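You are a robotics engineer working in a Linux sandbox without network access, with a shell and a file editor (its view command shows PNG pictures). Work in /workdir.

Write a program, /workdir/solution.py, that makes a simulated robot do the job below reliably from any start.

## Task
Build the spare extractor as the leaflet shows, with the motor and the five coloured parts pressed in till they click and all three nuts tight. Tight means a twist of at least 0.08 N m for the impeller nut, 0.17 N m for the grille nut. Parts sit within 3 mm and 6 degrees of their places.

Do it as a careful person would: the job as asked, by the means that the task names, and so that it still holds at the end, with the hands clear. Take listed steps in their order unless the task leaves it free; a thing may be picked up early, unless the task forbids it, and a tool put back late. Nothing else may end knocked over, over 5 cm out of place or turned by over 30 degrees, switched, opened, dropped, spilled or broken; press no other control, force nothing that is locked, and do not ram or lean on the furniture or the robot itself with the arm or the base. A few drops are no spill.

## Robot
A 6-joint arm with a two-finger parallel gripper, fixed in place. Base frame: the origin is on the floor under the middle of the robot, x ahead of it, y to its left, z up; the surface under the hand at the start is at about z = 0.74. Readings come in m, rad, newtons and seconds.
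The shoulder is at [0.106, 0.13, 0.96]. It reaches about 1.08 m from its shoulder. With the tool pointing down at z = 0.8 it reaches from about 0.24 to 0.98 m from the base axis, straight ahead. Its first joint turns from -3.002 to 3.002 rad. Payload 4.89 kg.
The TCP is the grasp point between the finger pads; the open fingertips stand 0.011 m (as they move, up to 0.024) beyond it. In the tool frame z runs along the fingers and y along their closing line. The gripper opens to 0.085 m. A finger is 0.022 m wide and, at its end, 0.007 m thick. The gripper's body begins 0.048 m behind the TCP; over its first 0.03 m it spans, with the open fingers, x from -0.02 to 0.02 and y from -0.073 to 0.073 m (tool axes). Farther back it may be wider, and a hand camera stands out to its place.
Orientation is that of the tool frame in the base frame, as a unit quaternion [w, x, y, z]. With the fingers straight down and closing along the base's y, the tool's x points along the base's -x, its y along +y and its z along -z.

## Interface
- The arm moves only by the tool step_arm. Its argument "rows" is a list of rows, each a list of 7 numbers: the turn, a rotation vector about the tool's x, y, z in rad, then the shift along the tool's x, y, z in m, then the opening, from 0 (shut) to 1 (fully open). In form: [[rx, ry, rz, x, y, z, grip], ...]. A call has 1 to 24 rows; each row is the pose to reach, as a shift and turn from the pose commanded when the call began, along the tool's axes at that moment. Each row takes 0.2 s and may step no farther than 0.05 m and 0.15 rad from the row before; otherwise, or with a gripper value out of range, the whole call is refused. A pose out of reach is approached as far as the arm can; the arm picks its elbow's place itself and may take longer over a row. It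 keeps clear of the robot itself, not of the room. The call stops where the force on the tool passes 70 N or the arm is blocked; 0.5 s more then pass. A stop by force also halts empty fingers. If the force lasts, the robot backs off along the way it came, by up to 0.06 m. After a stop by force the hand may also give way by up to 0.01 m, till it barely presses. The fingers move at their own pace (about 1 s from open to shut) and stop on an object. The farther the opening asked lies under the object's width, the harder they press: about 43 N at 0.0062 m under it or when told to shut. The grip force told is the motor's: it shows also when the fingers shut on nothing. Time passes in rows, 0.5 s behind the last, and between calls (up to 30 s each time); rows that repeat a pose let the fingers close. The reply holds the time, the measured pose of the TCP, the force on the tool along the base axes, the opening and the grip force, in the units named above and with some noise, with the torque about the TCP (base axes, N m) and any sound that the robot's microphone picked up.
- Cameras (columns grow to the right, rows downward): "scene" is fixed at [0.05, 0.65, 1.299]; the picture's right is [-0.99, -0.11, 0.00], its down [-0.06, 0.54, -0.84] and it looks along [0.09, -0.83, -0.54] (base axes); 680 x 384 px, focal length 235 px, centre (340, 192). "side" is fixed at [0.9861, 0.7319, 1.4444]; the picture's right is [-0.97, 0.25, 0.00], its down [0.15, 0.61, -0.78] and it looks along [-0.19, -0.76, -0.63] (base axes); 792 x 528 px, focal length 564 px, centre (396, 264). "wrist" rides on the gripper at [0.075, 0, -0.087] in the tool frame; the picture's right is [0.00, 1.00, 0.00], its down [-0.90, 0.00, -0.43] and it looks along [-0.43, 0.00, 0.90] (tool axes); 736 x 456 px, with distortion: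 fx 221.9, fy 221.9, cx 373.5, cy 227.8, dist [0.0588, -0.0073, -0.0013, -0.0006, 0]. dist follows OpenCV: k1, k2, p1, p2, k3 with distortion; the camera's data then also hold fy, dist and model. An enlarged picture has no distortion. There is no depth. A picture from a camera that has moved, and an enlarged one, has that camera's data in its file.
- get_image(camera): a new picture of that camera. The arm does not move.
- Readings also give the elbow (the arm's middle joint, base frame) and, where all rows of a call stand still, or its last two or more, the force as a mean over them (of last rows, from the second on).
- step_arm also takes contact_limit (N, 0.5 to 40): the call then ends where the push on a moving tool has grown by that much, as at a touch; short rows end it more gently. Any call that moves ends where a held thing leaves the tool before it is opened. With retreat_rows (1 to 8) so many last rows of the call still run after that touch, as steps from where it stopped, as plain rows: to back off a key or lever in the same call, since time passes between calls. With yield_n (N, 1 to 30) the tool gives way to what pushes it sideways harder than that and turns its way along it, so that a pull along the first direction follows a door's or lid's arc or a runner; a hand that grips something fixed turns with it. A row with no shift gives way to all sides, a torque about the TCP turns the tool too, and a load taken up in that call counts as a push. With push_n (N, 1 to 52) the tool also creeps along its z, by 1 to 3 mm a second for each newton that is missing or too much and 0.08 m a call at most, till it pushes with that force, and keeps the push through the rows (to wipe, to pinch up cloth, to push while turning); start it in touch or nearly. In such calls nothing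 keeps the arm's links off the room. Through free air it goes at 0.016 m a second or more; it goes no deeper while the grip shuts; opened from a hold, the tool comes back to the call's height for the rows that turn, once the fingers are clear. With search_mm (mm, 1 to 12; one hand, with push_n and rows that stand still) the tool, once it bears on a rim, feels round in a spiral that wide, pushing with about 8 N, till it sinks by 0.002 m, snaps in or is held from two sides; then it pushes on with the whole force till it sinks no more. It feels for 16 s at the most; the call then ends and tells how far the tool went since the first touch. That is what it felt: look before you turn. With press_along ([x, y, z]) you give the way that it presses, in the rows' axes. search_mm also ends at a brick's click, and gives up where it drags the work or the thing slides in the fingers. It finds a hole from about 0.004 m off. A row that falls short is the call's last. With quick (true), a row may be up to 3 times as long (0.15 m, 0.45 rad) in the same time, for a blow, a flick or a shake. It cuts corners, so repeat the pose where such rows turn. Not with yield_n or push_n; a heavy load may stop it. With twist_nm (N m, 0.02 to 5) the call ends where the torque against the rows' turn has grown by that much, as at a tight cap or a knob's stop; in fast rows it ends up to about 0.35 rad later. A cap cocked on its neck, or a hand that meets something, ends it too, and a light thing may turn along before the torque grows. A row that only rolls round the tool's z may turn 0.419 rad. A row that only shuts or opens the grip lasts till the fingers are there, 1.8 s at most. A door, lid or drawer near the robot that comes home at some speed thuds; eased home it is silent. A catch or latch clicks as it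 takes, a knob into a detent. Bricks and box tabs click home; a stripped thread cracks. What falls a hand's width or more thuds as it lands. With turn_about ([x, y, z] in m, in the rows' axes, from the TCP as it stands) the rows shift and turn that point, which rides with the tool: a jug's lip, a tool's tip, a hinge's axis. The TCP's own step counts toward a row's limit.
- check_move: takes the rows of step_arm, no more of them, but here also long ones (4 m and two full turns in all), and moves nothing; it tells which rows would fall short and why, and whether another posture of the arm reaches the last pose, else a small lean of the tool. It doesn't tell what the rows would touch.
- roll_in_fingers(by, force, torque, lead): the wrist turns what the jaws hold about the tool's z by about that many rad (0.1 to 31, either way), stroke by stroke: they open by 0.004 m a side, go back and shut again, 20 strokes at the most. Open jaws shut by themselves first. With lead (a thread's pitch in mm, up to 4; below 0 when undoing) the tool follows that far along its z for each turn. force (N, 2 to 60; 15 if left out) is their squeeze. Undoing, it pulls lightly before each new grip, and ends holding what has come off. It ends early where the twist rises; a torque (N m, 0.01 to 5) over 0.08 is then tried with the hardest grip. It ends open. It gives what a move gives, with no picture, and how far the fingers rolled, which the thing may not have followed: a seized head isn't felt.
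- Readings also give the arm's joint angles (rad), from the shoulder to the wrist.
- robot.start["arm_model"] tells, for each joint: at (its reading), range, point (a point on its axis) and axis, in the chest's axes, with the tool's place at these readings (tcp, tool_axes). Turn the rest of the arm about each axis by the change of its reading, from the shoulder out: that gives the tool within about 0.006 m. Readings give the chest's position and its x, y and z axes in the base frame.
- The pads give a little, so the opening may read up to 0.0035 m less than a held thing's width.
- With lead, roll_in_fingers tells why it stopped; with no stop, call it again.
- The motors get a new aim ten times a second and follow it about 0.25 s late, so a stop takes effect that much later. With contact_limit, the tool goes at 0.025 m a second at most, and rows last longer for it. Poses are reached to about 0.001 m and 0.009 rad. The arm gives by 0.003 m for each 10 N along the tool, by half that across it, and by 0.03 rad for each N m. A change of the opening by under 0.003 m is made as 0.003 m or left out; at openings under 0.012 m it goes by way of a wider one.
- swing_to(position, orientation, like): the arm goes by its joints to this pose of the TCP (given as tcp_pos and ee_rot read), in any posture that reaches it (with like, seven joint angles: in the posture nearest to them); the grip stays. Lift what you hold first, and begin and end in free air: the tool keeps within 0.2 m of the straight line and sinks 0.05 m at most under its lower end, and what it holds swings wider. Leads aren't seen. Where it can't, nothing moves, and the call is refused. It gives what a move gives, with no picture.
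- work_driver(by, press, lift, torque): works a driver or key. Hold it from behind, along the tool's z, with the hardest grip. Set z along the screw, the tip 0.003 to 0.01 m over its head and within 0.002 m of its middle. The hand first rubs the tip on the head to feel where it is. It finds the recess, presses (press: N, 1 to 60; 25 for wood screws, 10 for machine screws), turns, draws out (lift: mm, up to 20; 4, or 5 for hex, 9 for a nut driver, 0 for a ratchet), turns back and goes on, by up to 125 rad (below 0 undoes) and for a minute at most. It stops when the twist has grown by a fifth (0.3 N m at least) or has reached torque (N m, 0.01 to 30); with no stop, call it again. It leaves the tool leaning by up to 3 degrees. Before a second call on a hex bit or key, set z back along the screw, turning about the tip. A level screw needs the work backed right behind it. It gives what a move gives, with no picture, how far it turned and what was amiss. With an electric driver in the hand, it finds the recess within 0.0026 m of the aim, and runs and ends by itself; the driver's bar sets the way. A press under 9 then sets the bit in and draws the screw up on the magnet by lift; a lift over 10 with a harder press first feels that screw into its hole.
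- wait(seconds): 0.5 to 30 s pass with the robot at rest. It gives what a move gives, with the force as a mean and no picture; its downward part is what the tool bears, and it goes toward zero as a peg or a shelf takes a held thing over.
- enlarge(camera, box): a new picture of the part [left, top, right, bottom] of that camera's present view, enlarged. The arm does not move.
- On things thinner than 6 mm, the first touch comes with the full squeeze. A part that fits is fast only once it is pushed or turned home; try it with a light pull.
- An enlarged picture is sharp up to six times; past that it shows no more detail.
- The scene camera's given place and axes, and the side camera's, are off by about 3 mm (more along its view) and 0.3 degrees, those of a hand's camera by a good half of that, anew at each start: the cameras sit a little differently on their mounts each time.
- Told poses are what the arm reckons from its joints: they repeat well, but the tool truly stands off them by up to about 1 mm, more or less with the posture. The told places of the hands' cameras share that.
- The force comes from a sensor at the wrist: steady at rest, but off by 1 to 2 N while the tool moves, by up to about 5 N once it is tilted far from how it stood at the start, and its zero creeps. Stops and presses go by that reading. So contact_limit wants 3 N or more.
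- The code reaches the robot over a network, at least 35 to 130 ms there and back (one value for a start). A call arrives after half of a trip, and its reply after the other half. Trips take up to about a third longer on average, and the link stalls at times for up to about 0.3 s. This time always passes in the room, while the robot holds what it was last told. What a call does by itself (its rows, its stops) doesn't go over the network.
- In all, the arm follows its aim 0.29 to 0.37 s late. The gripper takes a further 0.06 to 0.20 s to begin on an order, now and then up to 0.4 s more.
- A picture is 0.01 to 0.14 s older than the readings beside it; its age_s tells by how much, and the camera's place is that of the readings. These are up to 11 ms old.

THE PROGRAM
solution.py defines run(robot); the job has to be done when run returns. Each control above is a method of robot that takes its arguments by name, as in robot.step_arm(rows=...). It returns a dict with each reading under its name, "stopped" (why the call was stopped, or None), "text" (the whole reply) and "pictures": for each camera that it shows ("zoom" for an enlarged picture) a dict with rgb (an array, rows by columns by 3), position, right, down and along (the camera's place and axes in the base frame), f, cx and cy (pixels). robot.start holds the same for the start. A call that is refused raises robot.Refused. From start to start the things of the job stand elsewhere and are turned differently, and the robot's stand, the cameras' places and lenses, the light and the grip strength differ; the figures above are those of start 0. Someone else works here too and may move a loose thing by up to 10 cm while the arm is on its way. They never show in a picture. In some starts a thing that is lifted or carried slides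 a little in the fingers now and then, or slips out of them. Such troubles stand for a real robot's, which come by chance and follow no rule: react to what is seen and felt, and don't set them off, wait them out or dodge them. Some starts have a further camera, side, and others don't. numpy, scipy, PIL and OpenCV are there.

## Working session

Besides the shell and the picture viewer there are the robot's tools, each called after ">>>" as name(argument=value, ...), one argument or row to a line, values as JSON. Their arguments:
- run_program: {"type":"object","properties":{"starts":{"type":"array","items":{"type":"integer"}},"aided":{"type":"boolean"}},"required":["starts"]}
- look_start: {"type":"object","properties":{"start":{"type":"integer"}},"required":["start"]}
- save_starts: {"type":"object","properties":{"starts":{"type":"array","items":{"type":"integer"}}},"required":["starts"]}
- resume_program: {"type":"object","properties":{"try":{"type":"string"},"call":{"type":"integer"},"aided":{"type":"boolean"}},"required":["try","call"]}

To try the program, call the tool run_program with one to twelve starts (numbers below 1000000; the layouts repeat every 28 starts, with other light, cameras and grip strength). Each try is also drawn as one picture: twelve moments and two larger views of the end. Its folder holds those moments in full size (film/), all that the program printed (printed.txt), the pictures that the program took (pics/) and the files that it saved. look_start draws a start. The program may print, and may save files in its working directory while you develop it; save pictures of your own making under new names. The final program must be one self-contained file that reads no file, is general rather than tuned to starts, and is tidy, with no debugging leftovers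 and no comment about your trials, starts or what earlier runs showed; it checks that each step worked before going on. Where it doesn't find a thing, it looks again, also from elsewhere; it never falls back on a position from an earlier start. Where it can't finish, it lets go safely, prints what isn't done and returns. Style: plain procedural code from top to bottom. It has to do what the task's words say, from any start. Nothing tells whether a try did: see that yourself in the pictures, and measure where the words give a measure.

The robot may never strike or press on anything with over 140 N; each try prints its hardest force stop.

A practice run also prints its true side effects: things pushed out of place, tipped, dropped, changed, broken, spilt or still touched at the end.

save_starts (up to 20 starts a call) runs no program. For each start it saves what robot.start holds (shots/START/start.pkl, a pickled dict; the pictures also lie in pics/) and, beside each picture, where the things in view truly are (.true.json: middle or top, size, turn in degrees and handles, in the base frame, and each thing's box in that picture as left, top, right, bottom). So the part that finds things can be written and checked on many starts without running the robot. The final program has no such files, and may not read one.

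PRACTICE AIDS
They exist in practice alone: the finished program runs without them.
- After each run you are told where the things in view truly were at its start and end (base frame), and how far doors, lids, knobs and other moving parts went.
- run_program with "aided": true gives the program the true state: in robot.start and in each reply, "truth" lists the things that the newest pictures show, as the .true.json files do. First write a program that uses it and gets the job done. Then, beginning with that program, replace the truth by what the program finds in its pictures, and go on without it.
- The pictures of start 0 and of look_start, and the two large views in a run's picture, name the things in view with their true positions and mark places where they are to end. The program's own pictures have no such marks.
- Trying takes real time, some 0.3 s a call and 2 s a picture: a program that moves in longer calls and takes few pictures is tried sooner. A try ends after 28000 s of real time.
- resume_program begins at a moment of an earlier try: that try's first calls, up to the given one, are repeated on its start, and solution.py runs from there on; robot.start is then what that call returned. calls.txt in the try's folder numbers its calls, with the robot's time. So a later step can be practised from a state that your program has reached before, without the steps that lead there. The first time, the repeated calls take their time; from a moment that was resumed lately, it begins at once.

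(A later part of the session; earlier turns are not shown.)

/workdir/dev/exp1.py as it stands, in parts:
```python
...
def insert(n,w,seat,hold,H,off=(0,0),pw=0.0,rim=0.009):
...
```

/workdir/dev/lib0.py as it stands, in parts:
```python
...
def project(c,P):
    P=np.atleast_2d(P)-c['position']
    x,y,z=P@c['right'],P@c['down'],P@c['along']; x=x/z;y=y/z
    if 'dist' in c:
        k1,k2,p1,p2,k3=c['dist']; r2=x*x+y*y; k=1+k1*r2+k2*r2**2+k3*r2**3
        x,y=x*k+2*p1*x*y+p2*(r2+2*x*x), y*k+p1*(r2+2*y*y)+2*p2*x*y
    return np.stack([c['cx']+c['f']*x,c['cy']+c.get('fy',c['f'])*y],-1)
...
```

View /workdir/runs/005_start0/pics/007_zoom.png

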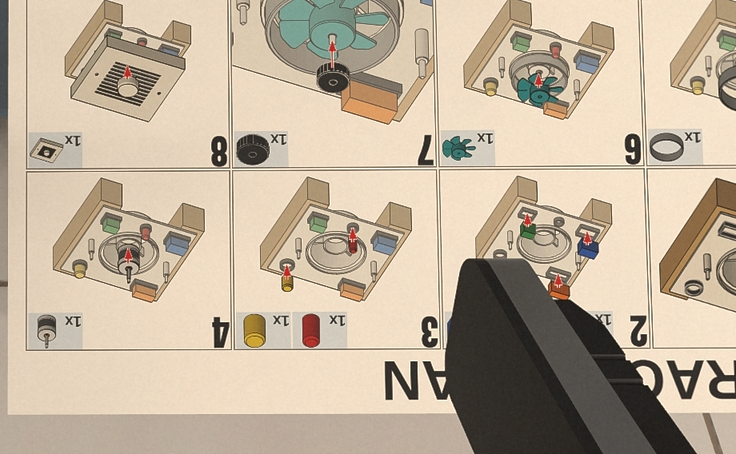

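```bash
cd /workdir && python - <<'E'
import cv2,numpy as np,glob,json,pickle
np.set_printoptions(precision=2,suppress=True)
def ch(p): p=np.log(p.astype(float)+4); return np.stack([p[...,0]-p[...,1],p[...,2]-p[...,1],p.mean(-1)],-1)
for a,b in (('012','013'),('015','016'),('018','019'),('022','023'),('032','033')):
    im=cv2.imread(f'runs/005_start0/pics/{a}_wrist.png')[...,::-1]; c=ch(im)
    z=ch(cv2.imread(f'runs/005_start0/pics/{b}_zoom.png')[...,::-1])
    print(a,np.median(c[190:260,315:335].reshape(-1,3),0),np.median(c[225:230,371:376].reshape(-1,3),0),'zoom',np.median(z[50:400,50:150].reshape(-1,3),0),np.median(z[215:240,355:380].reshape(-1,3),0))
import collections
D=collections.defaultdict(list)
for s in range(28):
    im=cv2.imread(f'shots/{s}/pics/000_wrist.png')[...,::-1]; c=ch(im)
    T=json.load(open(f'shots/{s}/pics/000_wrist.true.json'))['things']
    for t in T:
        if 'box' not in t: continue
        l,u,r,b=t['box']
        if l<10 or u<10 or r>726 or b>250: continue
        x,y=(l+r)//2,(u+b)//2
        around=np.median(np.vstack([c[u-8:u-4,l-8:r+8].reshape(-1,3),c[b+4:b+8,l-8:r+8].reshape(-1,3)]),0)
        if around[1]-around[0]<0.1: continue
        D[t['name']].append(np.r_[np.median(c[y-1:y+2,x-1:x+2].reshape(-1,3),0)-around,around]); D['table'].append(np.r_[around,around])
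for k,v in D.items():
    v=np.array(v); print(k,len(v),np.median(v,0)[:3],np.percentile(v,10,0)[:3],np.percentile(v,90,0)[:3])
E
```

```text
012 [-0.08  0.04  4.74] [-0.36  0.46  4.58] zoom [-0.08  0.04  4.69] [-0.37  0.46  4.51]
015 [-0.08  0.04  4.77] [-0.56 -0.53  4.53] zoom [-0.09  0.04  4.71] [-0.56 -0.53  4.46]
018 [-0.08  0.04  4.62] [ 0.64 -0.82  4.55] zoom [-0.08  0.04  4.65] [ 0.64 -0.82  4.56]
022 [-0.07  0.04  4.51] [ 0.21 -1.08  4.78] zoom [-0.07  0.04  4.5 ] [ 0.21 -1.1   4.74]
032 [-0.1   0.05  4.61] [-0.68 -0.01  4.55] zoom [-0.09  0.05  4.65] [-0.69 -0.02  4.55]
inlet ring 11 [-0.01  0.01 -0.07] [-0.02 -0.   -0.1 ] [0.02 0.02 0.01]
table 100 [-0.1   0.05  4.84] [-0.15  0.02  4.66] [-0.08  0.08  5.07]
timer module 12 [-0.34  0.42 -0.17] [-0.37  0.35 -0.22] [-0.18  0.44 -0.08]
humidity sensor 8 [-0.53 -0.62 -0.25] [-0.55 -0.63 -0.27] [-0.45 -0.55 -0.22]
terminal block 14 [ 0.68 -0.99 -0.11] [ 0.54 -1.06 -0.17] [ 0.72 -0.54  0.03]
motor capacitor 7 [ 0.26 -0.87  0.2 ] [ 0.16 -1.05  0.01] [ 0.28 -0.77  0.28]
fan motor 8 [ 0.13 -0.09  0.26] [ 0.09 -0.11 -0.18] [ 0.15 -0.05  0.56]
impeller nut 14 [ 0.15 -0.11 -1.03] [ 0.12 -0.15 -1.45] [ 0.18 -0.1  -0.83]
grille nut 17 [ 0.16 -0.15  0.07] [ 0.11 -0.17 -0.13] [ 0.18 -0.07  0.31]
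pilot lamp 6 [ 1.02 -0.16 -0.23] [ 0.96 -0.24 -0.53] [ 1.3  -0.14 -0.15]
fan impeller 3 [-0.65 -0.06 -0.13] [-0.69 -0.07 -0.48] [-0.65 -0.06 -0.11]
```

```bash
mkdir -p /workdir/src && cd /workdir && cat > src/a_base.py <<'E'
"""Builds the extractor fan that the leaflet shows.

The hand camera finds the housing and the loose parts by fitting their outlines to its pictures.
Each part is stood up if it lies, carried to its seat, lowered by touch and pressed or screwed home.
Lengths are in millimetres; a pose is a 4 x 4 matrix in the base frame.
"""
import itertools
import math
from types import SimpleNamespace

import cv2
import numpy as np
from scipy.spatial.transform import Rotation

X, Y, Z = np.eye(3)
DEG = math.pi / 180

# Arm: upper arm, forearm, sideways offset of the wrist, wrist link and tool length.
UPPER, FORE, SIDE, WRIST, TOOL = 425.0, 392.0, 134.0, 100.0, 242.2
JOINT_LOW = np.array([-2.9, -0.35, 0.1, -0.4, 0.45, -3.0])
JOINT_HIGH = np.array([2.9, 1.9, 2.7, 3.3, 2.7, 3.0])
OPEN = 85.0

# Housing frame: origin in the middle of the plate's top, x along the studs, y towards the leaflet.
PLATE_HEIGHT, PLATE_HALF, STUD_X, SOCKET_HEIGHT = 58.7, 95.0, 76.0, 8.6
SOCKETS = [(-64, 72, 20.6, 8.6, 2.35), (68, -70, 13.6, 9.6, 2.35), (-66, -70, 18.6, 11.6, 2.35),
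           (0, -75, 7.4, None, 3.0), (68, 68, 10.4, None, 3.0)]

S = SimpleNamespace()


class Trouble(Exception):
    """A step did not go as planned."""


# ---------------------------------------------------------------- geometry

def unit(v):
    return v / (np.linalg.norm(v, axis=-1, keepdims=True) + 1e-12)


def shift(v):
    pose = np.eye(4)
    pose[:3, 3] = v
    return pose


def turn(rotation_vector):
    pose = np.eye(4)
    pose[:3, :3] = cv2.Rodrigues(np.asarray(rotation_vector, float))[0]
    return pose


def turn_about(point, rotation_vector):
    return shift(point) @ turn(rotation_vector) @ shift(-point)


def frame(x, y, z, origin):
    pose = np.eye(4)
    pose[:3] = np.column_stack([x, y, z, origin])
    return pose


def invert(pose):
    return frame(*pose[:3, :3], -pose[:3, 3] @ pose[:3, :3])


def apply(pose, points):
    return np.asarray(points, float) @ pose[:3, :3].T + pose[:3, 3]


def heading(angle):
    return np.array([math.cos(angle), math.sin(angle), 0.0])


def rotation_of(pose):
    return Rotation.from_matrix(pose[:3, :3]).as_rotvec()


def gap_between(a, b):
    """Distance and angle between two poses."""
    cosine = (np.sum(a[:3, :3] * b[:3, :3]) - 1) / 2
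    return np.linalg.norm(a[:3, 3] - b[:3, 3]), math.acos(min(1.0, max(-1.0, cosine)))


def circle(radius, z, count, x=0.0, y=0.0):
    angles = (np.arange(count) + 0.3) * 2 * math.pi / count
    return np.column_stack([x + radius * np.cos(angles), y + radius * np.sin(angles), np.full(count, z)])


def grid(xs, ys, zs):
    return np.array(list(itertools.product(xs, ys, zs)), float)


def solid(low, high, half_x, half_y=None, x=0.0, y=0.0, bore=0.0):
    """An upright box, or a cylinder if half_y is left out, with a bore if one is given."""
    if half_y is None:
        return [x, y, (low + high) / 2, 0, 0, (high - low) / 2, half_x, bore]
    return [x, y, (low + high) / 2, half_x, half_y, (high - low) / 2, 0, bore]


# ---------------------------------------------------------------- arm and hand

def arm_frames(joints):
    """Elbow, the three wrist joints and the tool pose at these joint angles."""
    q1, q2, q3, q4, q5, q6 = joints
    out, side, pitch = heading(q1), heading(q1 + math.pi / 2), q2 + q3 - q4
    elbow = S.base + UPPER * (out * math.sin(q2) + Z * math.cos(q2))
    first = elbow + FORE * (out * math.sin(q2 + q3) + Z * math.cos(q2 + q3))
    second = first + SIDE * side
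    third = second + WRIST * (out * math.cos(pitch) - Z * math.sin(pitch))
    tool = turn(Z * q1) @ turn(Y * pitch) @ turn(X * (math.pi / 2 - q5)) @ turn(-Z * q6) @ np.diag([-1., 1, -1, 1])
    tool[:3, 3] = third + TOOL * tool[:3, 2]
    return elbow, first, second, third, tool


def joints_for(tool):
    """Joint angles, elbow up, that reach this tool pose; None if there are none."""
    wrist = tool[:3, 3] - TOOL * tool[:3, 2] - S.base
    radius = math.hypot(wrist[0], wrist[1])
    if radius < 2 * SIDE:
        return None
    q1 = math.atan2(wrist[1], wrist[0]) - math.asin(SIDE / radius)
    out, side, along = heading(q1), heading(q1 + math.pi / 2), tool[:3, 2]
    pitch = math.atan2(-along @ out, -along[2])
    a = math.sqrt(radius ** 2 - SIDE ** 2) - WRIST * math.cos(pitch)
    b = wrist[2] + WRIST * math.sin(pitch)
    bend = (a * a + b * b - UPPER ** 2 - FORE ** 2) / (2 * UPPER * FORE)
    if abs(bend) > 1:
        return None
    q3 = math.acos(bend)
    q2 = math.atan2(a, b) - math.atan2(FORE * math.sin(q3), UPPER + FORE * math.cos(q3))
    link = out * math.cos(pitch) - Z * math.sin(pitch)
    q6 = math.atan2(link @ tool[:3, 1], -link @ tool[:3, 0])
    joints = np.array([q1, q2, q3, q2 + q3 - pitch, math.acos(min(1.0, max(-1.0, along @ side))), q6])
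    return joints if np.all(joints >= JOINT_LOW) and np.all(joints <= JOINT_HIGH) else None


def fingertip(width):
    """How far the fingertips stand beyond the TCP at this opening."""
    return math.sqrt(57 ** 2 - (width / 2 - 6) ** 2) - 33


def bar(start, end, radius, half_x):
    """Spheres (x, y, z, radius) that fill a link of the hand, given by its two ends in y and z."""
    start, end, reach = np.array(start, float), np.array(end, float), half_x - 0.8 * radius
    along = np.linspace(start, end, int(np.linalg.norm(end - start) / (1.4 * radius)) + 2)
    across = np.linspace(-reach, reach, int(2 * reach / (1.6 * radius)) + 2) if reach > 1 else [0.0]
    return [[x, y, z, radius] for x in across for y, z in along]


def hand_spheres(width):
    """The hand at this opening as spheres in the tool frame."""
    width = round(width)
    if width not in S.hands:
        y, tip, swing = width / 2, fingertip(width), (38 - 45 * width / OPEN) * DEG
        knuckle, crank = (y + 25.5, tip - 51), (30.6 + 31.8 * math.cos(swing), -83.5 + 31.8 * math.sin(swing))
        finger = np.array([[x, y + dy, tip, 0] for x in (-11, 0, 11) for dy in (0, 7)]
                          + bar((y + 3.5, tip - 3.5), (y + 3.5, tip - 36), 3.5, 11)
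                          + bar((y + 8.5, tip - 10), (y + 9, tip - 38), 4.5, 11)
                          + bar((y + 9, tip - 44), knuckle, 7, 14) + bar(knuckle, crank, 8, 14)
                          + bar(crank, (30.6, -83.5), 9, 14) + bar((y + 7.5, tip - 44.5), (13.2, -77.5), 6.5, 19.5))
        body = (bar((-30, -62), (30, -62), 14, 21) + bar((-26, -88), (26, -88), 20, 34)
                + [[0, 0, z, 44] for z in range(-125, -250, -30)]
                + [[-42, v, z, 17] for v in (-12, 12) for z in (-94, -114)]
                + [[x, v, z, 11] for v in (-7, 7) for x, z in ((72, -101), (78, -111), (93, -104), (85, -89), (55, -110))])
        S.hands[width] = np.vstack([finger, finger * [1, -1, 1, 1], body])
    return S.hands[width]


def robot_spheres(joints, width):
    """Hand, wrist and forearm as spheres in the base frame, and the tool pose."""
    elbow, first, second, third, tool = arm_frames(joints)
    hand = hand_spheres(width)
    links = np.vstack([np.linspace(first, elbow, 9), np.linspace(1.15 * first - 0.15 * second, second, 4),
                       np.linspace(1.2 * second - 0.2 * third, third, 4)])
    return np.vstack([apply(tool, hand[:, :3]), links]), np.r_[hand[:, 3], np.full(len(links), 56.0)], tool
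E
cat > /tmp/t1.py <<'E'
exec(open('/workdir/src/a_base.py').read())
import pickle
S.base=np.array([60,0,960.]); S.hands={}
for i in (0,5,27):
    s=pickle.load(open(f'/workdir/shots/{i}/start.pkl','rb'))
    q=np.delete(s['arm_model']['at'],2); T=arm_frames(q)[-1]; print(T[:3,3],s['tcp_pos'],joints_for(T)-q)
rng=np.random.default_rng(0); e=0
for i in range(1000):
    q=rng.uniform(JOINT_LOW,JOINT_HIGH); j=joints_for(arm_frames(q)[-1])
    if j is not None and abs(j-q).max()>1e-6: e+=1
print(e,len(hand_spheres(30)),fingertip(85),fingertip(0))
import json
pic=cv2.imread('/workdir/runs/005_start0/pics/012_wrist.png'); c=json.load(open('/workdir/runs/005_start0/pics/012_wrist.json'))
sys_=__import__('sys'); sys_.path.insert(0,'/workdir/dev')
import lib0
c2=dict(c,position=np.array([.075,0,-.087]),right=Y,down=np.array([-.9026,0,-.4305]),along=np.array([-.4305,0,.9026]))
H=hand_spheres(85); pic=cv2.resize(pic,None,fx=2,fy=2); pic=(255*(pic/255.)**.5).astype(np.uint8)
for h in H:
    d=(h[:3]/1000-c2['position'])@c2['along']
    if d<0.02 or h[1]<0: continue
    u=lib0.project(c2,h[:3]/1000)[0]*2
    cv2.circle(pic,tuple(np.int32(u)),max(1,int(h[3]/1000/d*444)),(0,0,255),1)
cv2.imwrite('/workdir/dev/a.png',pic)
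E
python /tmp/t1.py
```

```text
[ 581.37842307  -41.86808555 1115.31082908] [0.5816, -0.042, 1.1154] [-5.55111512e-17 -1.11022302e-16 -2.22044605e-16 -4.44089210e-16
  0.00000000e+00  0.00000000e+00]
[ 547.95261362 -118.18622346 1093.3865595 ] [0.548, -0.1184, 1.0936] [ 0.00000000e+00 -1.23165367e-16  0.00000000e+00 -2.22044605e-16
  0.00000000e+00  1.11022302e-16]
[-213.34138256 -745.90275958 1132.9322824 ] [-0.2133, -0.7458, 1.133] [ 0.00000000e+00  1.33226763e-15 -3.10862447e-15 -1.77635684e-15
  0.00000000e+00  0.00000000e+00]
1 296 10.780703511935485 23.683330883073552
```

View /workdir/dev/a.png

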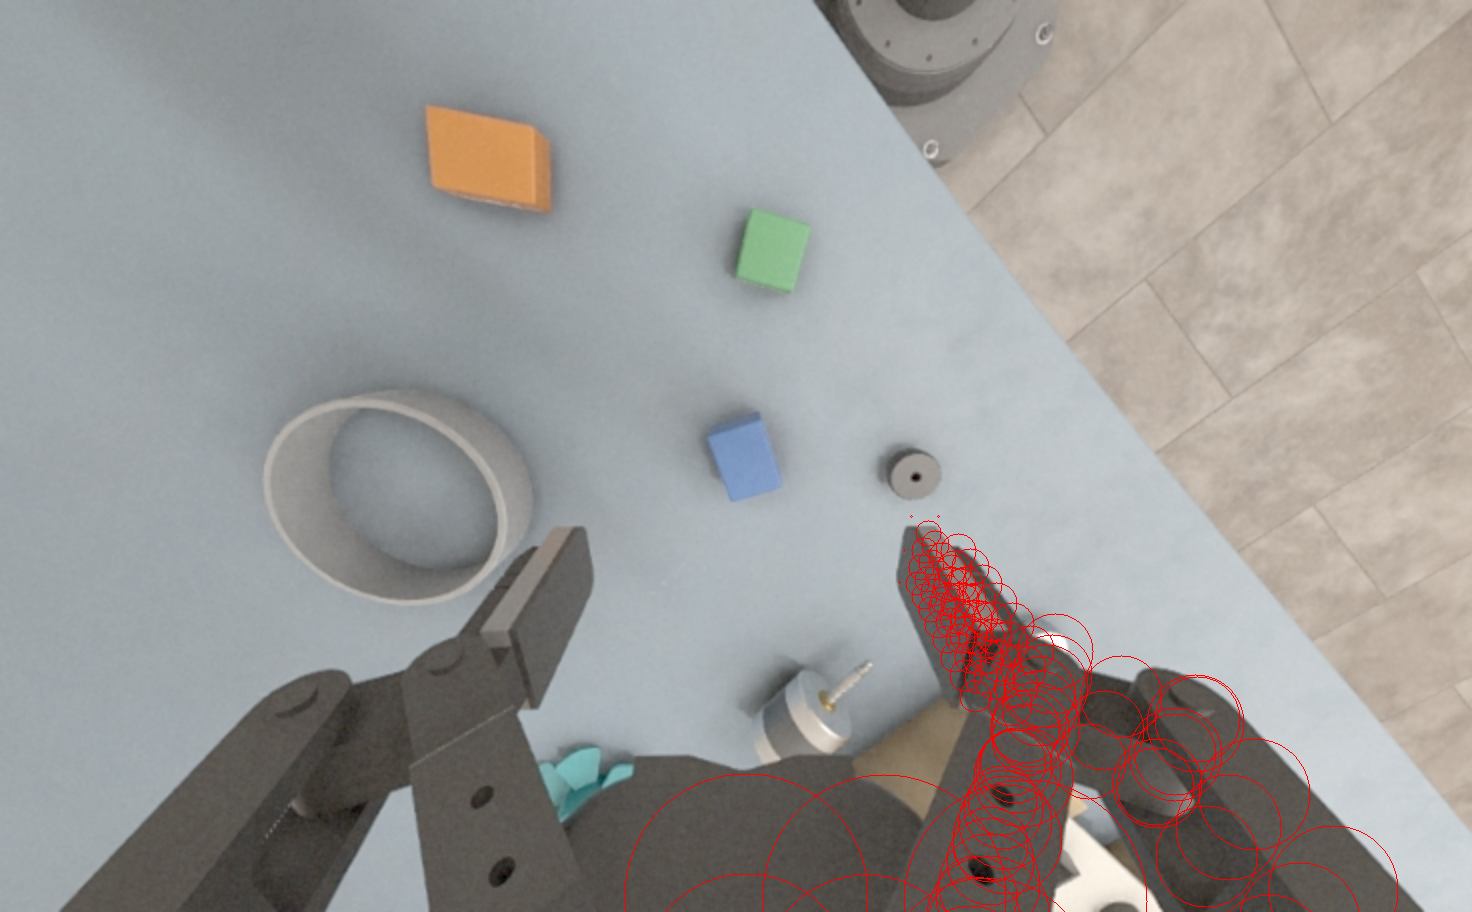

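```bash
cd /workdir && cat > src/b_pictures.py <<'E'


# ---------------------------------------------------------------- pictures

def picture_from(data, on_hand=True):
    told = frame(data["right"], data["down"], data["along"], np.array(data["position"]) * 1000)
    return SimpleNamespace(rgb=cv2.GaussianBlur(data["rgb"].astype(np.float32) + 4, (0, 0), 0.8),
                           told=told, pose=told @ S.lens if on_hand else told, tool=S.tool, width=S.width,
                           focal=np.array([data["f"], data.get("fy", data["f"])]),
                           middle=np.array([data["cx"], data["cy"]]) - 0.5, dist=data.get("dist"))


def distort(pic, x, y):
    if pic.dist is None:
        return x, y
    k1, k2, p1, p2, k3 = pic.dist
    r2 = np.minimum(x * x + y * y, 5.0)
    k = 1 + r2 * (k1 + r2 * (k2 + r2 * k3))
    return x * k + 2 * p1 * x * y + p2 * (r2 + 2 * x * x), y * k + p1 * (r2 + 2 * y * y) + 2 * p2 * x * y


def project(pic, points):
    local = apply(invert(pic.pose), points)
    depth = np.maximum(local[..., 2], 1.0)
    return np.stack(distort(pic, local[..., 0] / depth, local[..., 1] / depth), -1) * pic.focal + pic.middle


def rays(pic, pixels):
    """Directions, in the camera's axes, of these pixels."""
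    seen = (pixels - pic.middle) / pic.focal
    true = seen.copy()
    for _ in range(0 if pic.dist is None else 6):
        true += seen - np.stack(distort(pic, true[..., 0], true[..., 1]), -1)
    return np.concatenate([true, np.ones_like(true[..., :1])], -1)


def in_picture(pic, pixels, margin=1):
    return np.all((pixels >= margin) & (pixels <= np.array(pic.rgb.shape[1::-1]) - 1 - margin), -1)


def sample(image, pixels):
    return cv2.remap(image, pixels.astype(np.float32), None, cv2.INTER_LINEAR, borderMode=cv2.BORDER_REPLICATE)


def chroma(rgb):
    return np.log(rgb[..., ::2] / rgb[..., 1:2])


def lightness(rgb):
    return np.log(rgb.mean(-1))


def plan_view(pic, origin, half, step):
    """The picture laid flat on the plane of origin: the plane's points, their pixels and their colours."""
    line = np.arange(-half, half + 0.1, step)
    x, y = np.meshgrid(line, line)
    points = apply(origin, np.stack([x, y, 0 * x], -1))
    pixels = project(pic, points)
    return points, pixels, sample(pic.rgb, pixels)


def wide_picture():
    return picture_from(note(S.robot.get_image(camera="wrist"))["pictures"]["wrist"])


def close_picture(target, radius):
    """An enlarged picture of the hand camera that shows this much around a point."""
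    S.camera.pose = S.tool @ S.mount @ S.lens
    pixel = project(S.camera, target)
    size = np.array(S.camera.rgb.shape[1::-1], float)
    depth = apply(invert(S.camera.pose), target)[2]
    half = size / 2 * np.clip(radius / depth * S.camera.focal[0] / (size[1] / 2), 1 / 6, 0.9)
    pixel = np.clip(pixel, half, size - half)
    box = [int(v) for v in (*(pixel - half), *(pixel + half))]
    return picture_from(note(S.robot.enlarge(camera="wrist", box=box))["pictures"]["zoom"])


# ---------------------------------------------------------------- fitting outlines to pictures

def contrast(profile, tint):
    """How much each step outwards along these colour profiles looks like the thing's edge."""
    light = np.gradient(lightness(profile), axis=1)
    colour = np.gradient(chroma(profile), axis=1)
    if tint == "dark":
        return light
    if tint is None:
        return np.hypot(light, 2.5 * (colour[..., 0] - colour[..., 1]))
    return -colour @ unit(np.array(tint))


def find_edges(pic, points, tangents, tint, reach):
    """For points of an outline: the plane of sight through the edge found nearby, and its weight."""
    pixels = project(pic, points)
    along = unit(project(pic, points + 0.1 * tangents) - pixels)
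    across = along[:, ::-1] * [-1, 1]
    pixel_size = np.median(apply(invert(pic.pose), points)[:, 2]) / pic.focal[0]
    span = max(2.5, reach / pixel_size)
    stride = max(0.5, span / 40)
    steps = np.arange(-span - 2, span + 2.1, stride)
    lines = pixels[:, None] + steps[:, None] * across[:, None]
    profile = sum(sample(pic.rgb, lines + side * along[:, None]) for side in (-1.5, 0, 1.5)) / 3
    strength = contrast(profile, tint) / stride
    best = np.argmax(np.minimum(strength, 0.2 + 0.1 * strength) * np.exp(-0.5 * (steps / span) ** 2), axis=1)
    offset, strength = steps[best], strength[np.arange(len(best)), best]
    change = np.sum(np.gradient(profile, axis=1) ** 2, -1) + 1e-6
    for _ in range(3):
        window = change * np.exp(-0.5 * ((steps - offset[:, None]) / (1.0 + stride)) ** 2)
        offset = window @ steps / window.sum(1)
    found = pixels + offset[:, None] * across
    planes = unit(np.cross(rays(pic, found), rays(pic, found + along)))
    return planes, np.clip((strength - 0.015) / 0.035, 0, 1), pixel_size


def fit_outline(pics, outline, tint, pose, spread, reaches, axes=None, screens=None, calibrate=False):
    """Moves a pose till its outline lies on the pictures' edges.

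    spread is the prior of the shifts (mm) and turns (rad) along axes; screens are solids that hide edges.
    With calibrate the hand camera's mount is corrected too. Returns the pose and how well it fits.
    """
    prior = 1 / (np.r_[spread, [2.0] * 3, [0.004] * 3] * np.r_[[1] * 6, [calibrate] * 6] + 1e-7) ** 2
    moved = np.r_[np.zeros(6), S.lens[:3, 3], rotation_of(S.lens)] * calibrate
    axes = np.eye(3) if axes is None else axes
    fit = SimpleNamespace(pose=pose, support=0.0, share=0.0, misfit=np.inf)
    for reach in reaches:
        matches, total = [], 0
        for pic in pics:
            points, tangents = outline(pic, pose)
            placed = apply(pose, points)
            seen = in_picture(pic, project(pic, placed), 6)
            if screens is not None:
                seen &= in_sight(pic, placed, screens)
            total += len(points)
            if seen.sum() >= 5:
                edges = find_edges(pic, placed[seen], tangents[seen] @ pose[:3, :3].T, tint, reach)
                matches.append((pic, points[seen], *edges))
        if not matches:
            return fit
        for _ in range(4):
            rows, errors, weights, scales = [], [], [], []
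            centre = apply(pose, np.vstack([match[1] for match in matches]).mean(0))
            for pic, points, planes, weight, pixel_size in matches:
                placed = apply(pose, points)
                local, normals = apply(invert(pic.pose), placed), planes @ pic.pose[:3, :3].T
                rows.append(np.hstack([normals @ axes, np.cross(placed - centre, normals) @ axes,
                                       -planes, -np.cross(local, planes)]))
                errors.append(np.sum(planes * local, 1))
                weights.append(weight)
                scales.append(np.full(len(points), max(0.2, 0.6 * pixel_size)))
            rows, errors, weights, scales = (np.concatenate(v) for v in (rows, errors, weights, scales))
            trust = weights / (1 + (errors / np.maximum(scales, reach / 4)) ** 2) / (2 * scales) ** 2
            step = -np.linalg.solve(rows.T @ (rows * trust[:, None]) + np.diag(prior),
                                    rows.T @ (trust * errors) + prior * moved)
            moved += step
            pose = shift(axes @ step[:3]) @ turn_about(centre, axes @ step[3:6]) @ pose
            if calibrate:
                S.lens = S.lens @ shift(step[6:9]) @ turn(step[9:])
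                for pic in pics:
                    pic.pose = pic.told @ S.lens
        fit = SimpleNamespace(pose=pose, share=len(errors) / total,
                              support=np.mean(weights * np.exp(-0.5 * (errors / (1.5 * scales)) ** 2)),
                              misfit=np.sum(np.log1p((np.where(weights > 0.3, np.minimum(abs(errors), 1), 1) / 0.12) ** 2)))
    return fit
E
cat > src/c_space.py <<'E'


# ---------------------------------------------------------------- free space

def pack(owners):
    """Arrays for distance queries from (pose, solids) pairs."""
    frames = np.array([invert(pose @ shift(row[:3])) for pose, rows in owners for row in rows]).reshape(-1, 4, 4)
    sizes = np.array([row[3:] for _, rows in owners for row in rows], float).reshape(-1, 5)
    return frames, sizes


def obstacles(*ignored):
    """Everything known to stand on the bench."""
    return pack(S.fixtures + [(part.pose, part.solids) for part in S.parts
                              if part.pose is not None and part is not S.held and not any(part is p for p in ignored)])


def distances(points, solids):
    """Signed distance from each point to the nearest solid."""
    frames, sizes = solids
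    if not len(frames):
        return np.full(len(points), 1000.0)
    x, y, z = (frames[:, :3, :3] @ points.T + frames[:, :3, 3:]).transpose(1, 0, 2)
    half_x, half_y, half_z, radius, bore = sizes.T[:, :, None]
    dx, dy, dz = abs(x) - half_x, abs(y) - half_y, abs(z) - half_z
    flat = np.sqrt(np.maximum(dx, 0) ** 2 + np.maximum(dy, 0) ** 2) + np.minimum(np.maximum(dx, dy), 0) - radius
    flat = np.maximum(flat, np.where(bore > 0, bore, -1000) - np.sqrt(x * x + y * y))
    outside = np.sqrt(np.maximum(flat, 0) ** 2 + np.maximum(dz, 0) ** 2)
    return (outside + np.minimum(np.maximum(flat, dz), 0)).min(0)


def inside(polygon, points):
    """How far points lie inside a convex polygon, seen from above."""
    sides = unit(np.roll(polygon, -1, 0) - polygon)
    inward = sides[:, ::-1] * [-1, 1]
    return (points[..., :2] @ inward.T - np.sum(polygon * inward, 1)).min(-1)


def clearances(joints, width, solids, load=None):
    """Least gap of the robot, and of a load given in the tool frame, to the solids and walls, and to the bench."""
    points, radii, tool = robot_spheres(joints, width)
    if load is not None:
        points, radii = np.vstack([points, apply(tool, load)]), np.r_[radii, np.zeros(len(load))]
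    gap = np.min(distances(points, solids) - radii)
    if S.room is not None:
        gap = min(gap, np.min(inside(S.room, points) - radii))
    return gap, np.min(points[:, 2] - radii) - S.bench


def room_at(tool, width, solids, load=None, floor=1.2):
    """Least gap at a tool pose; negative if it is out of reach or too near the bench."""
    joints = joints_for(tool)
    if joints is None:
        return -1.0
    gap, height = clearances(joints, width, solids, load)
    return gap if height >= floor else -1.0


def unscreened(eye, points, solids):
    """Which points have no solid between them and the eye."""
    sight = unit(eye - points)
    steps = np.r_[2:14:3.0, 15:110:7.0]
    steps = steps[steps < np.linalg.norm(eye - points[0]) - 20]
    probes = points[:, None] + steps[:, None] * sight[:, None]
    return distances(probes.reshape(-1, 3), solids).reshape(len(points), -1).min(1) > 0


def in_sight(pic, points, solids):
    """Which points neither the hand nor a solid hides in this picture."""
    eye, hand = pic.pose[:3, 3], hand_spheres(pic.width)
    hand = hand[hand[:, 2] > -80]
    centres, sight = apply(pic.tool, hand[:, :3]) - eye, unit(points - eye)
    along = sight @ centres.T
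    miss = np.sqrt(np.maximum(np.sum(centres ** 2, 1) - along ** 2, 0))
    nearer = along < np.linalg.norm(points - eye, axis=1)[:, None] - 2
    return ~np.any(nearer & (miss < 1.2 * hand[:, 3] + 0.3), 1) & unscreened(eye, points, solids)


# ---------------------------------------------------------------- moving

def note(reply):
    if "tcp_pos" in reply:
        w, x, y, z = reply["ee_rot"]
        S.tool = frame(*Rotation.from_quat([x, y, z, w]).as_matrix().T, np.array(reply["tcp_pos"]) * 1000)
        S.joints = np.delete(reply["joint angles"], 2)
        S.width = reply["gripper_width"] * 1000
        S.clicked |= any(word in reply["text"].partition("heard")[2] for word in ("snap", "click"))
    return reply


def send(path, **options):
    """Moves the tool through these poses; returns why it was stopped, if it was."""
    for first in range(0, len(path), 24):
        steps = [invert(S.tool) @ pose for pose in path[first:first + 24]]
        rows = [[float(v) for v in (*rotation_of(step), *step[:3, 3] / 1000, S.opening / OPEN)] for step in steps]
        stopped = note(S.robot.step_arm(rows=rows, **options))["stopped"]
        if stopped:
            return stopped
    return None


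def straight(goal, stride=38.0):
    distance, angle = gap_between(S.tool, goal)
    count = max(1, math.ceil(max(distance / stride, angle / 0.12)))
    rotation, offset = rotation_of(goal @ invert(S.tool)), goal[:3, 3] - S.tool[:3, 3]
    return [shift(offset * i / count) @ turn_about(S.tool[:3, 3], rotation * i / count) @ S.tool
            for i in range(1, count + 1)]


def follow(path, **options):
    """Moves through free air."""
    stopped = send(path, **options)
    if stopped:
        raise Trouble(f"the arm was stopped: {stopped}")


def settle(goal):
    """Takes out what the arm has missed its goal by."""
    for _ in range(4):
        distance, angle = gap_between(S.tool, goal)
        if distance < 0.25 and angle < 0.005:
            break
        follow(straight(goal))


def set_opening(width):
    S.opening = float(np.clip(width, 0, OPEN))
    return send([S.tool])


def joint_path(start, end, stride, angle):
    """Joint angles on the way between two postures, so close that the tool steps no farther than given."""
    coarse = [arm_frames(joints)[-1] for joints in np.linspace(start, end, 7)]
    count = max(max(d / stride, a / angle) for d, a in map(gap_between, coarse, coarse[1:]))
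    return list(np.linspace(start, end, math.ceil(6.3 * count + 1e-6) + 1)[1:])


def raised(tool, height):
    """Joint angles of this pose lifted to a height, and drawn towards the robot as far as that needs."""
    inward = unit((S.base - tool[:3, 3]) * [1, 1, 0])
    for back in range(0, 400, 15):
        joints = joints_for(shift(Z * max(0, height - tool[2, 3]) + inward * back) @ tool)
        if joints is not None:
            return joints
    return None


def route_is_clear(route, width, solids, load):
    """Whether a route keeps its distance from everything, or at least grows it away from its ends."""
    ends = [(arm_frames(joints)[-1][:3, 3], min(clearances(joints, width, solids, load))) for joints in (route[0], route[-1])]
    for start, end in zip(route, route[1:]):
        for joints in joint_path(start, end, 12, 0.1):
            place = arm_frames(joints)[-1][:3, 3]
            needed = min([14.0] + [gap - 0.7 + 0.1 * np.linalg.norm(place - point) for point, gap in ends])
            if min(clearances(joints, width, solids, load)) < needed:
                return False
    return True


def travel(goal, width=None):
    """Goes to a pose by the lowest clear route; an empty hand takes the given opening on the way."""
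    solids, load = obstacles(), None if S.held is None else apply(S.held.in_hand, S.held.skin)
    lowest, target = min(S.tool[2, 3], goal[2, 3]), joints_for(goal)
    if target is None:
        raise Trouble("a pose is out of reach")
    widths = {round(S.width), round(S.width if width is None else width)}
    for rise in (0, 20, 40, 60, 85, 115, 150, 200, 270, 350):
        lifts = [raised(pose, lowest + rise) for pose in (S.tool, goal) if pose[2, 3] < lowest + rise]
        if any(joints is None for joints in lifts):
            continue
        route = [S.joints, *lifts, target]
        if all(route_is_clear(route, w, solids, load) for w in widths):
            S.opening = S.opening if width is None else width
            path = [arm_frames(joints)[-1] for start, end in zip(route, route[1:])
                    for joints in joint_path(start, end, 36, 0.115)]
            return follow(path or [goal])
    raise Trouble("no clear way was found")


def pointing_down(azimuth):
    """Tool axes with the fingers straight down and the camera on the side of this azimuth."""
    side = heading(azimuth)
    return frame(side, np.cross(-Z, side), -Z, np.zeros(3))


def view_pose(target, distance, directions=(-Z,), spins=range(-165, 166, 30), slack=90.0):
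    """The best free pose whose camera sees a point, as nearly as possible along one of the directions."""
    out = unit((target - S.base) * [1, 1, 0])
    options = []
    for spin, lean, aside, farther in itertools.product(spins, (0, 12, 25, 38, 50), (0, 15, 30), (0, 40, 90)):
        tool = turn(np.cross(out, Z) * lean * DEG) @ pointing_down(math.atan2(-out[1], -out[0]) + spin * DEG)
        sight = tool[:3, :3] @ [-math.sin(aside * DEG), 0, math.cos(aside * DEG)]
        tool[:3, 3] = target - sight * (distance + farther) - tool[:3, :3] @ S.mount[:3, 3]
        joints = joints_for(tool)
        off = min(math.acos(np.clip(sight @ direction, -1, 1)) for direction in directions) / DEG
        if joints is not None and off <= slack:
            effort = 3 * abs(joints - S.joints).sum()
            options.append((off + 0.2 * lean - 0.2 * aside + 0.3 * farther + effort, tool))
    solids, fixed = obstacles(), pack(S.fixtures)
    around = target + np.vstack([circle(10, 5, 4), 5 * Z])
    needed = min(5, unscreened(target + 300 * Z, around, fixed).sum())
    for _, tool in sorted(options, key=lambda option: option[0]):
        if (unscreened((tool @ S.mount)[:3, 3], around, fixed).sum() >= needed
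                and room_at(tool, OPEN, solids, floor=35) >= 20):
            return tool
    return None


def go_and_view(target, distance, **options):
    pose = view_pose(target, distance, **options)
    if pose is not None:
        travel(pose, OPEN)
    return pose is not None
E
cat > src/d_housing.py <<'E'


# ---------------------------------------------------------------- the housing

def loop(points):
    """Points of a closed curve with the directions along it."""
    return points, unit(np.roll(points, -1, 0) - np.roll(points, 1, 0))


def rectangle(half_x, half_y, z, count, x=0.0, y=0.0, inset=3.0):
    """Points on the sides of a rectangle, anticlockwise from above, with the directions along them."""
    points, tangents = [], []
    for quarter in range(4):
        out, along = heading(quarter * math.pi / 2), heading((quarter + 1) * math.pi / 2)
        depth, length = (half_x, half_y) if quarter % 2 == 0 else (half_y, half_x)
        points.append([x, y, z] + out * depth + np.outer(np.linspace(inset - length, length - inset, count), along))
        tangents.append(np.tile(along, (count, 1)))
    return np.vstack(points), np.vstack(tangents)


def housing_outline(pic, pose):
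    """Where the dark sockets and the bench meet the white plate in this picture; dark lies on the left."""
    eye = apply(invert(pose), pic.pose[:3, 3])
    curves = []
    for x, y, half_x, half_y, wall in SOCKETS:
        for grow, sense, inset in ((wall, 1, 2.5), (0, -1, 5.0)):
            if half_y is None:
                points, tangents = loop(circle(half_x + grow, 0, 20, x, y))
            else:
                points, tangents = rectangle(half_x + grow, half_y + grow, 0, 7, x, y, inset)
            turned_away = np.sum(np.cross(sense * tangents, Z) * (eye - points), 1) < 0
            curves.append((points + np.outer(turned_away, Z * SOCKET_HEIGHT), sense * tangents))
    points, tangents = rectangle(PLATE_HALF, PLATE_HALF, 0, 18)
    return tuple(np.vstack(v) for v in zip(*curves, (points, -tangents)))


def housing_solids():
    rows = [solid(-PLATE_HEIGHT, -3.5, 22, 104, x=side * 82) for side in (-1, 1)]
    rows += [solid(0, 47, 5, x=side * STUD_X) for side in (-1, 1)]
    rows += [solid(-6, 0, PLATE_HALF, PLATE_HALF, bore=47), solid(-45, 0, 51, bore=47),
             solid(0, 7, 55.5, bore=52.5), solid(-42, -13, 47)]
    return rows + [solid(0, SOCKET_HEIGHT, a + wall, b and b + wall, x, y) for x, y, a, b, wall in SOCKETS]


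def housing_template(yaw, step):
    """Lightness and warmth of the housing on the bench, seen from above."""
    line = np.arange(-132, 133, step / 2)
    x, y = np.meshgrid(line, line)
    x, y = x * math.cos(yaw) + y * math.sin(yaw), y * math.cos(yaw) - x * math.sin(yaw)
    image = np.zeros(x.shape + (2,), np.float32)
    image[(abs(abs(x) - 84) < 24) & (abs(y) < 108)] = 0.1, 0.7
    image[(abs(x) < PLATE_HALF) & (abs(y) < PLATE_HALF)] = 0.55, 0.3
    image[np.hypot(x, y) < 47] = -0.1, 0.3
    for cx, cy, a, b, wall in SOCKETS:
        image[(abs(x - cx) < a + wall) & (abs(y - cy) < (b or a) + wall)] = -0.4, 0.3
    return cv2.GaussianBlur(image, (0, 0), 2)[::2, ::2] * np.float32([1, 2])


def housing_guesses(pics, step=6.0):
    """The likeliest poses of the housing in these pictures, best first."""
    yaws = np.arange(0, 360, 10) * DEG
    templates = [housing_template(yaw, step) for yaw in yaws]
    guesses = []
    for pic in pics:
        origin = shift([S.base[0], S.base[1], S.bench + PLATE_HEIGHT])
        points, pixels, rgb = plan_view(pic, origin, 1150, step / 2)
        colour = chroma(rgb)
        image = np.dstack([lightness(rgb), 2 * (colour[..., 0] - colour[..., 1])])
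        image = cv2.GaussianBlur(image, (0, 0), 1.5)[::2, ::2].copy()
        scores = np.array([cv2.matchTemplate(image, template, cv2.TM_CCOEFF_NORMED) for template in templates])
        edge, size = len(templates[0]) // 2, scores.shape[1]
        points, pixels = (v[::2, ::2][edge:edge + size, edge:edge + size] for v in (points, pixels))
        radius = np.linalg.norm((points - S.base)[..., :2], axis=-1)
        best = np.where(in_picture(pic, pixels, 10) & (radius > 300) & (radius < 1000), scores.max(0), -1)
        for _ in range(2):
            at = np.unravel_index(best.argmax(), best.shape)
            guesses.append((best[at], shift(points[at]) @ turn(Z * yaws[scores[:, at[0], at[1]].argmax()])))
            best[np.linalg.norm(points - points[at], axis=-1) < 150] = -1
    totals = [sum(s for s, other in guesses if gap_between(pose, other)[0] < 50) for _, pose in guesses]
    distinct = []
    for index in np.argsort([-(total + 2 * score) for total, (score, _) in zip(totals, guesses)]):
        if all(gap_between(guesses[index][1], pose)[0] > 100 for pose in distinct):
            distinct.append(guesses[index][1])
    return distinct
E
cat > /tmp/t2.py <<'E'
for f in 'a_base b_pictures c_space d_housing'.split(): exec(open(f'/workdir/src/{f}.py').read())
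import pickle,time
S.base=np.array([60,0,960.]); S.hands={}; S.lens=np.eye(4); S.bench=740; S.clicked=False
H=pickle.load(open('/workdir/dev/housings.pkl','rb'))
for i in range(28):
    s=pickle.load(open(f'/workdir/shots/{i}/start.pkl','rb')); note(s); t=time.time(); out=[]
    for cams in (['scene'],['scene','wrist'],['scene','wrist','side']):
        G=housing_guesses([picture_from(s['pictures'][k],k=='wrist') for k in cams])
        out.append([(int(np.hypot(g[0,3]-H[i][0]*1000,g[1,3]-H[i][1]*1000)),int((np.degrees(np.arctan2(g[1,0],g[0,0]))-H[i][2]+90)%360-90)) for g in G[:2]])
    print(i,out,round(time.time()-t,1))
E
python /tmp/t2.py
```

```text
0 [[(320, 131), (14, 2)], [(7, 182), (320, 131)], [(7, 182), (320, 131)]] 2.8
1 [[(324, 178), (10, 178)], [(2, 8), (324, 178)], [(2, 8), (324, 178)]] 2.6
2 [[(241, 172), (14, -8)], [(241, 172), (14, -8)], [(8, 2), (284, 161)]] 2.6
3 [[(371, 101), (8, -8)], [(371, 101), (8, -8)], [(6, -8), (371, 101)]] 2.6
4 [[(252, 188), (12, 188)], [(12, 188), (252, 188)], [(15, -2), (306, 98)]] 2.6
5 [[(12, 8), (261, 98)], [(12, 8), (261, 98)], [(12, 8), (261, 98)]] 2.6
6 [[(253, 228), (348, 178)], [(253, 228), (348, 178)], [(285, 138), (7, 8)]] 2.6
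7 [[(242, 130), (270, 160)], [(12, 0), (242, 130)], [(254, 120), (283, 170)]] 2.6
8 [[(212, 182), (4, 182)], [(4, -8), (212, 182)], [(17, -8), (212, 182)]] 2.7
9 [[(303, 121), (1, -8)], [(1, -8), (303, 121)], [(6, -8), (303, 121)]] 2.7
10 [[(353, 180), (4, 180)], [(8, 0), (353, 180)], [(8, 0), (387, 180)]] 2.7
11 [[(332, 51), (25, 2)], [(332, 51), (25, 2)], [(11, -8), (332, 51)]] 2.8
12 [[(15, 182), (202, 182)], [(15, 182), (202, 182)], [(6, -8), (202, 182)]] 2.7
13 [[(2, 0), (216, 180)], [(2, 0), (216, 180)], [(2, 0), (273, -90)]] 2.7
14 [[(327, 182), (21, 182)], [(13, 182), (327, 182)], [(16, -8), (327, 182)]] 2.7
15 [[(16, 0), (213, 160)], [(16, 0), (213, 160)], [(16, 0), (213, 160)]] 2.7
16 [[(290, 178), (16, 188)], [(16, 188), (290, 178)], [(2, 8), (319, 168)]] 2.6
17 [[(20, -8), (327, 182)], [(20, -8), (327, 182)], [(18, -8), (376, 91)]] 2.5
18 [[(15, 0), (236, -10)], [(15, 0), (289, 170)], [(15, 0), (354, 90)]] 2.5
19 [[(233, 118), (24, -2)], [(233, 118), (24, -2)], [(17, -2), (233, 118)]] 2.5
20 [[(10, -8), (298, 131)], [(10, -8), (298, 131)], [(10, -8), (298, 131)]] 2.4
21 [[(194, 131), (21, 172)], [(194, 131), (21, 172)], [(17, -8), (194, 131)]] 2.4
22 [[(4, 0), (289, -10)], [(4, 0), (289, -10)], [(4, 0), (359, 180)]] 2.4
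23 [[(304, 131), (7, -8)], [(304, 131), (7, -8)], [(15, -8), (304, 131)]] 2.4
24 [[(280, 102), (282, 182)], [(13, 2), (280, 102)], [(13, 2), (343, 12)]] 2.4
25 [[(300, 150), (11, 0)], [(6, 0), (300, 150)], [(6, 0), (300, 150)]] 2.4
26 [[(6, 2), (348, 72)], [(6, 2), (348, 72)], [(11, -8), (348, 72)]] 2.5
27 [[(7, 0), (264, 180)], [(7, 0), (264, 180)], [(7, 0), (312, 100)]] 2.5
```

```bash
cd /workdir && ls src && cat > /tmp/t3.py <<'E'
for f in 'a_base b_pictures c_space d_housing'.split(): exec(open(f'/workdir/src/{f}.py').read())
import pickle,time
S.base=np.array([60,0,960.]); S.hands={}; S.lens=np.eye(4); S.bench=740; S.clicked=False
H=pickle.load(open('/workdir/dev/housings.pkl','rb'))
ims=[]
for i in range(28):
    s=pickle.load(open(f'/workdir/shots/{i}/start.pkl','rb')); note(s)
    pic=picture_from(s['pictures']['scene'],False)
    o=shift([H[i][0]*1000,H[i][1]*1000,798.7])@turn(Z*round(H[i][2]/45)*45*DEG)
    ims.append(plan_view(pic,o,200,1.5)[2][::-1,:,::-1])
cv2.imwrite('/workdir/dev/a.png',np.vstack([np.hstack(ims[i:i+7]) for i in range(0,28,7)]).clip(0,255).astype(np.uint8))
E
python /tmp/t3.py
```

```text
a_base.py
b_pictures.py
c_space.py
d_housing.py
```

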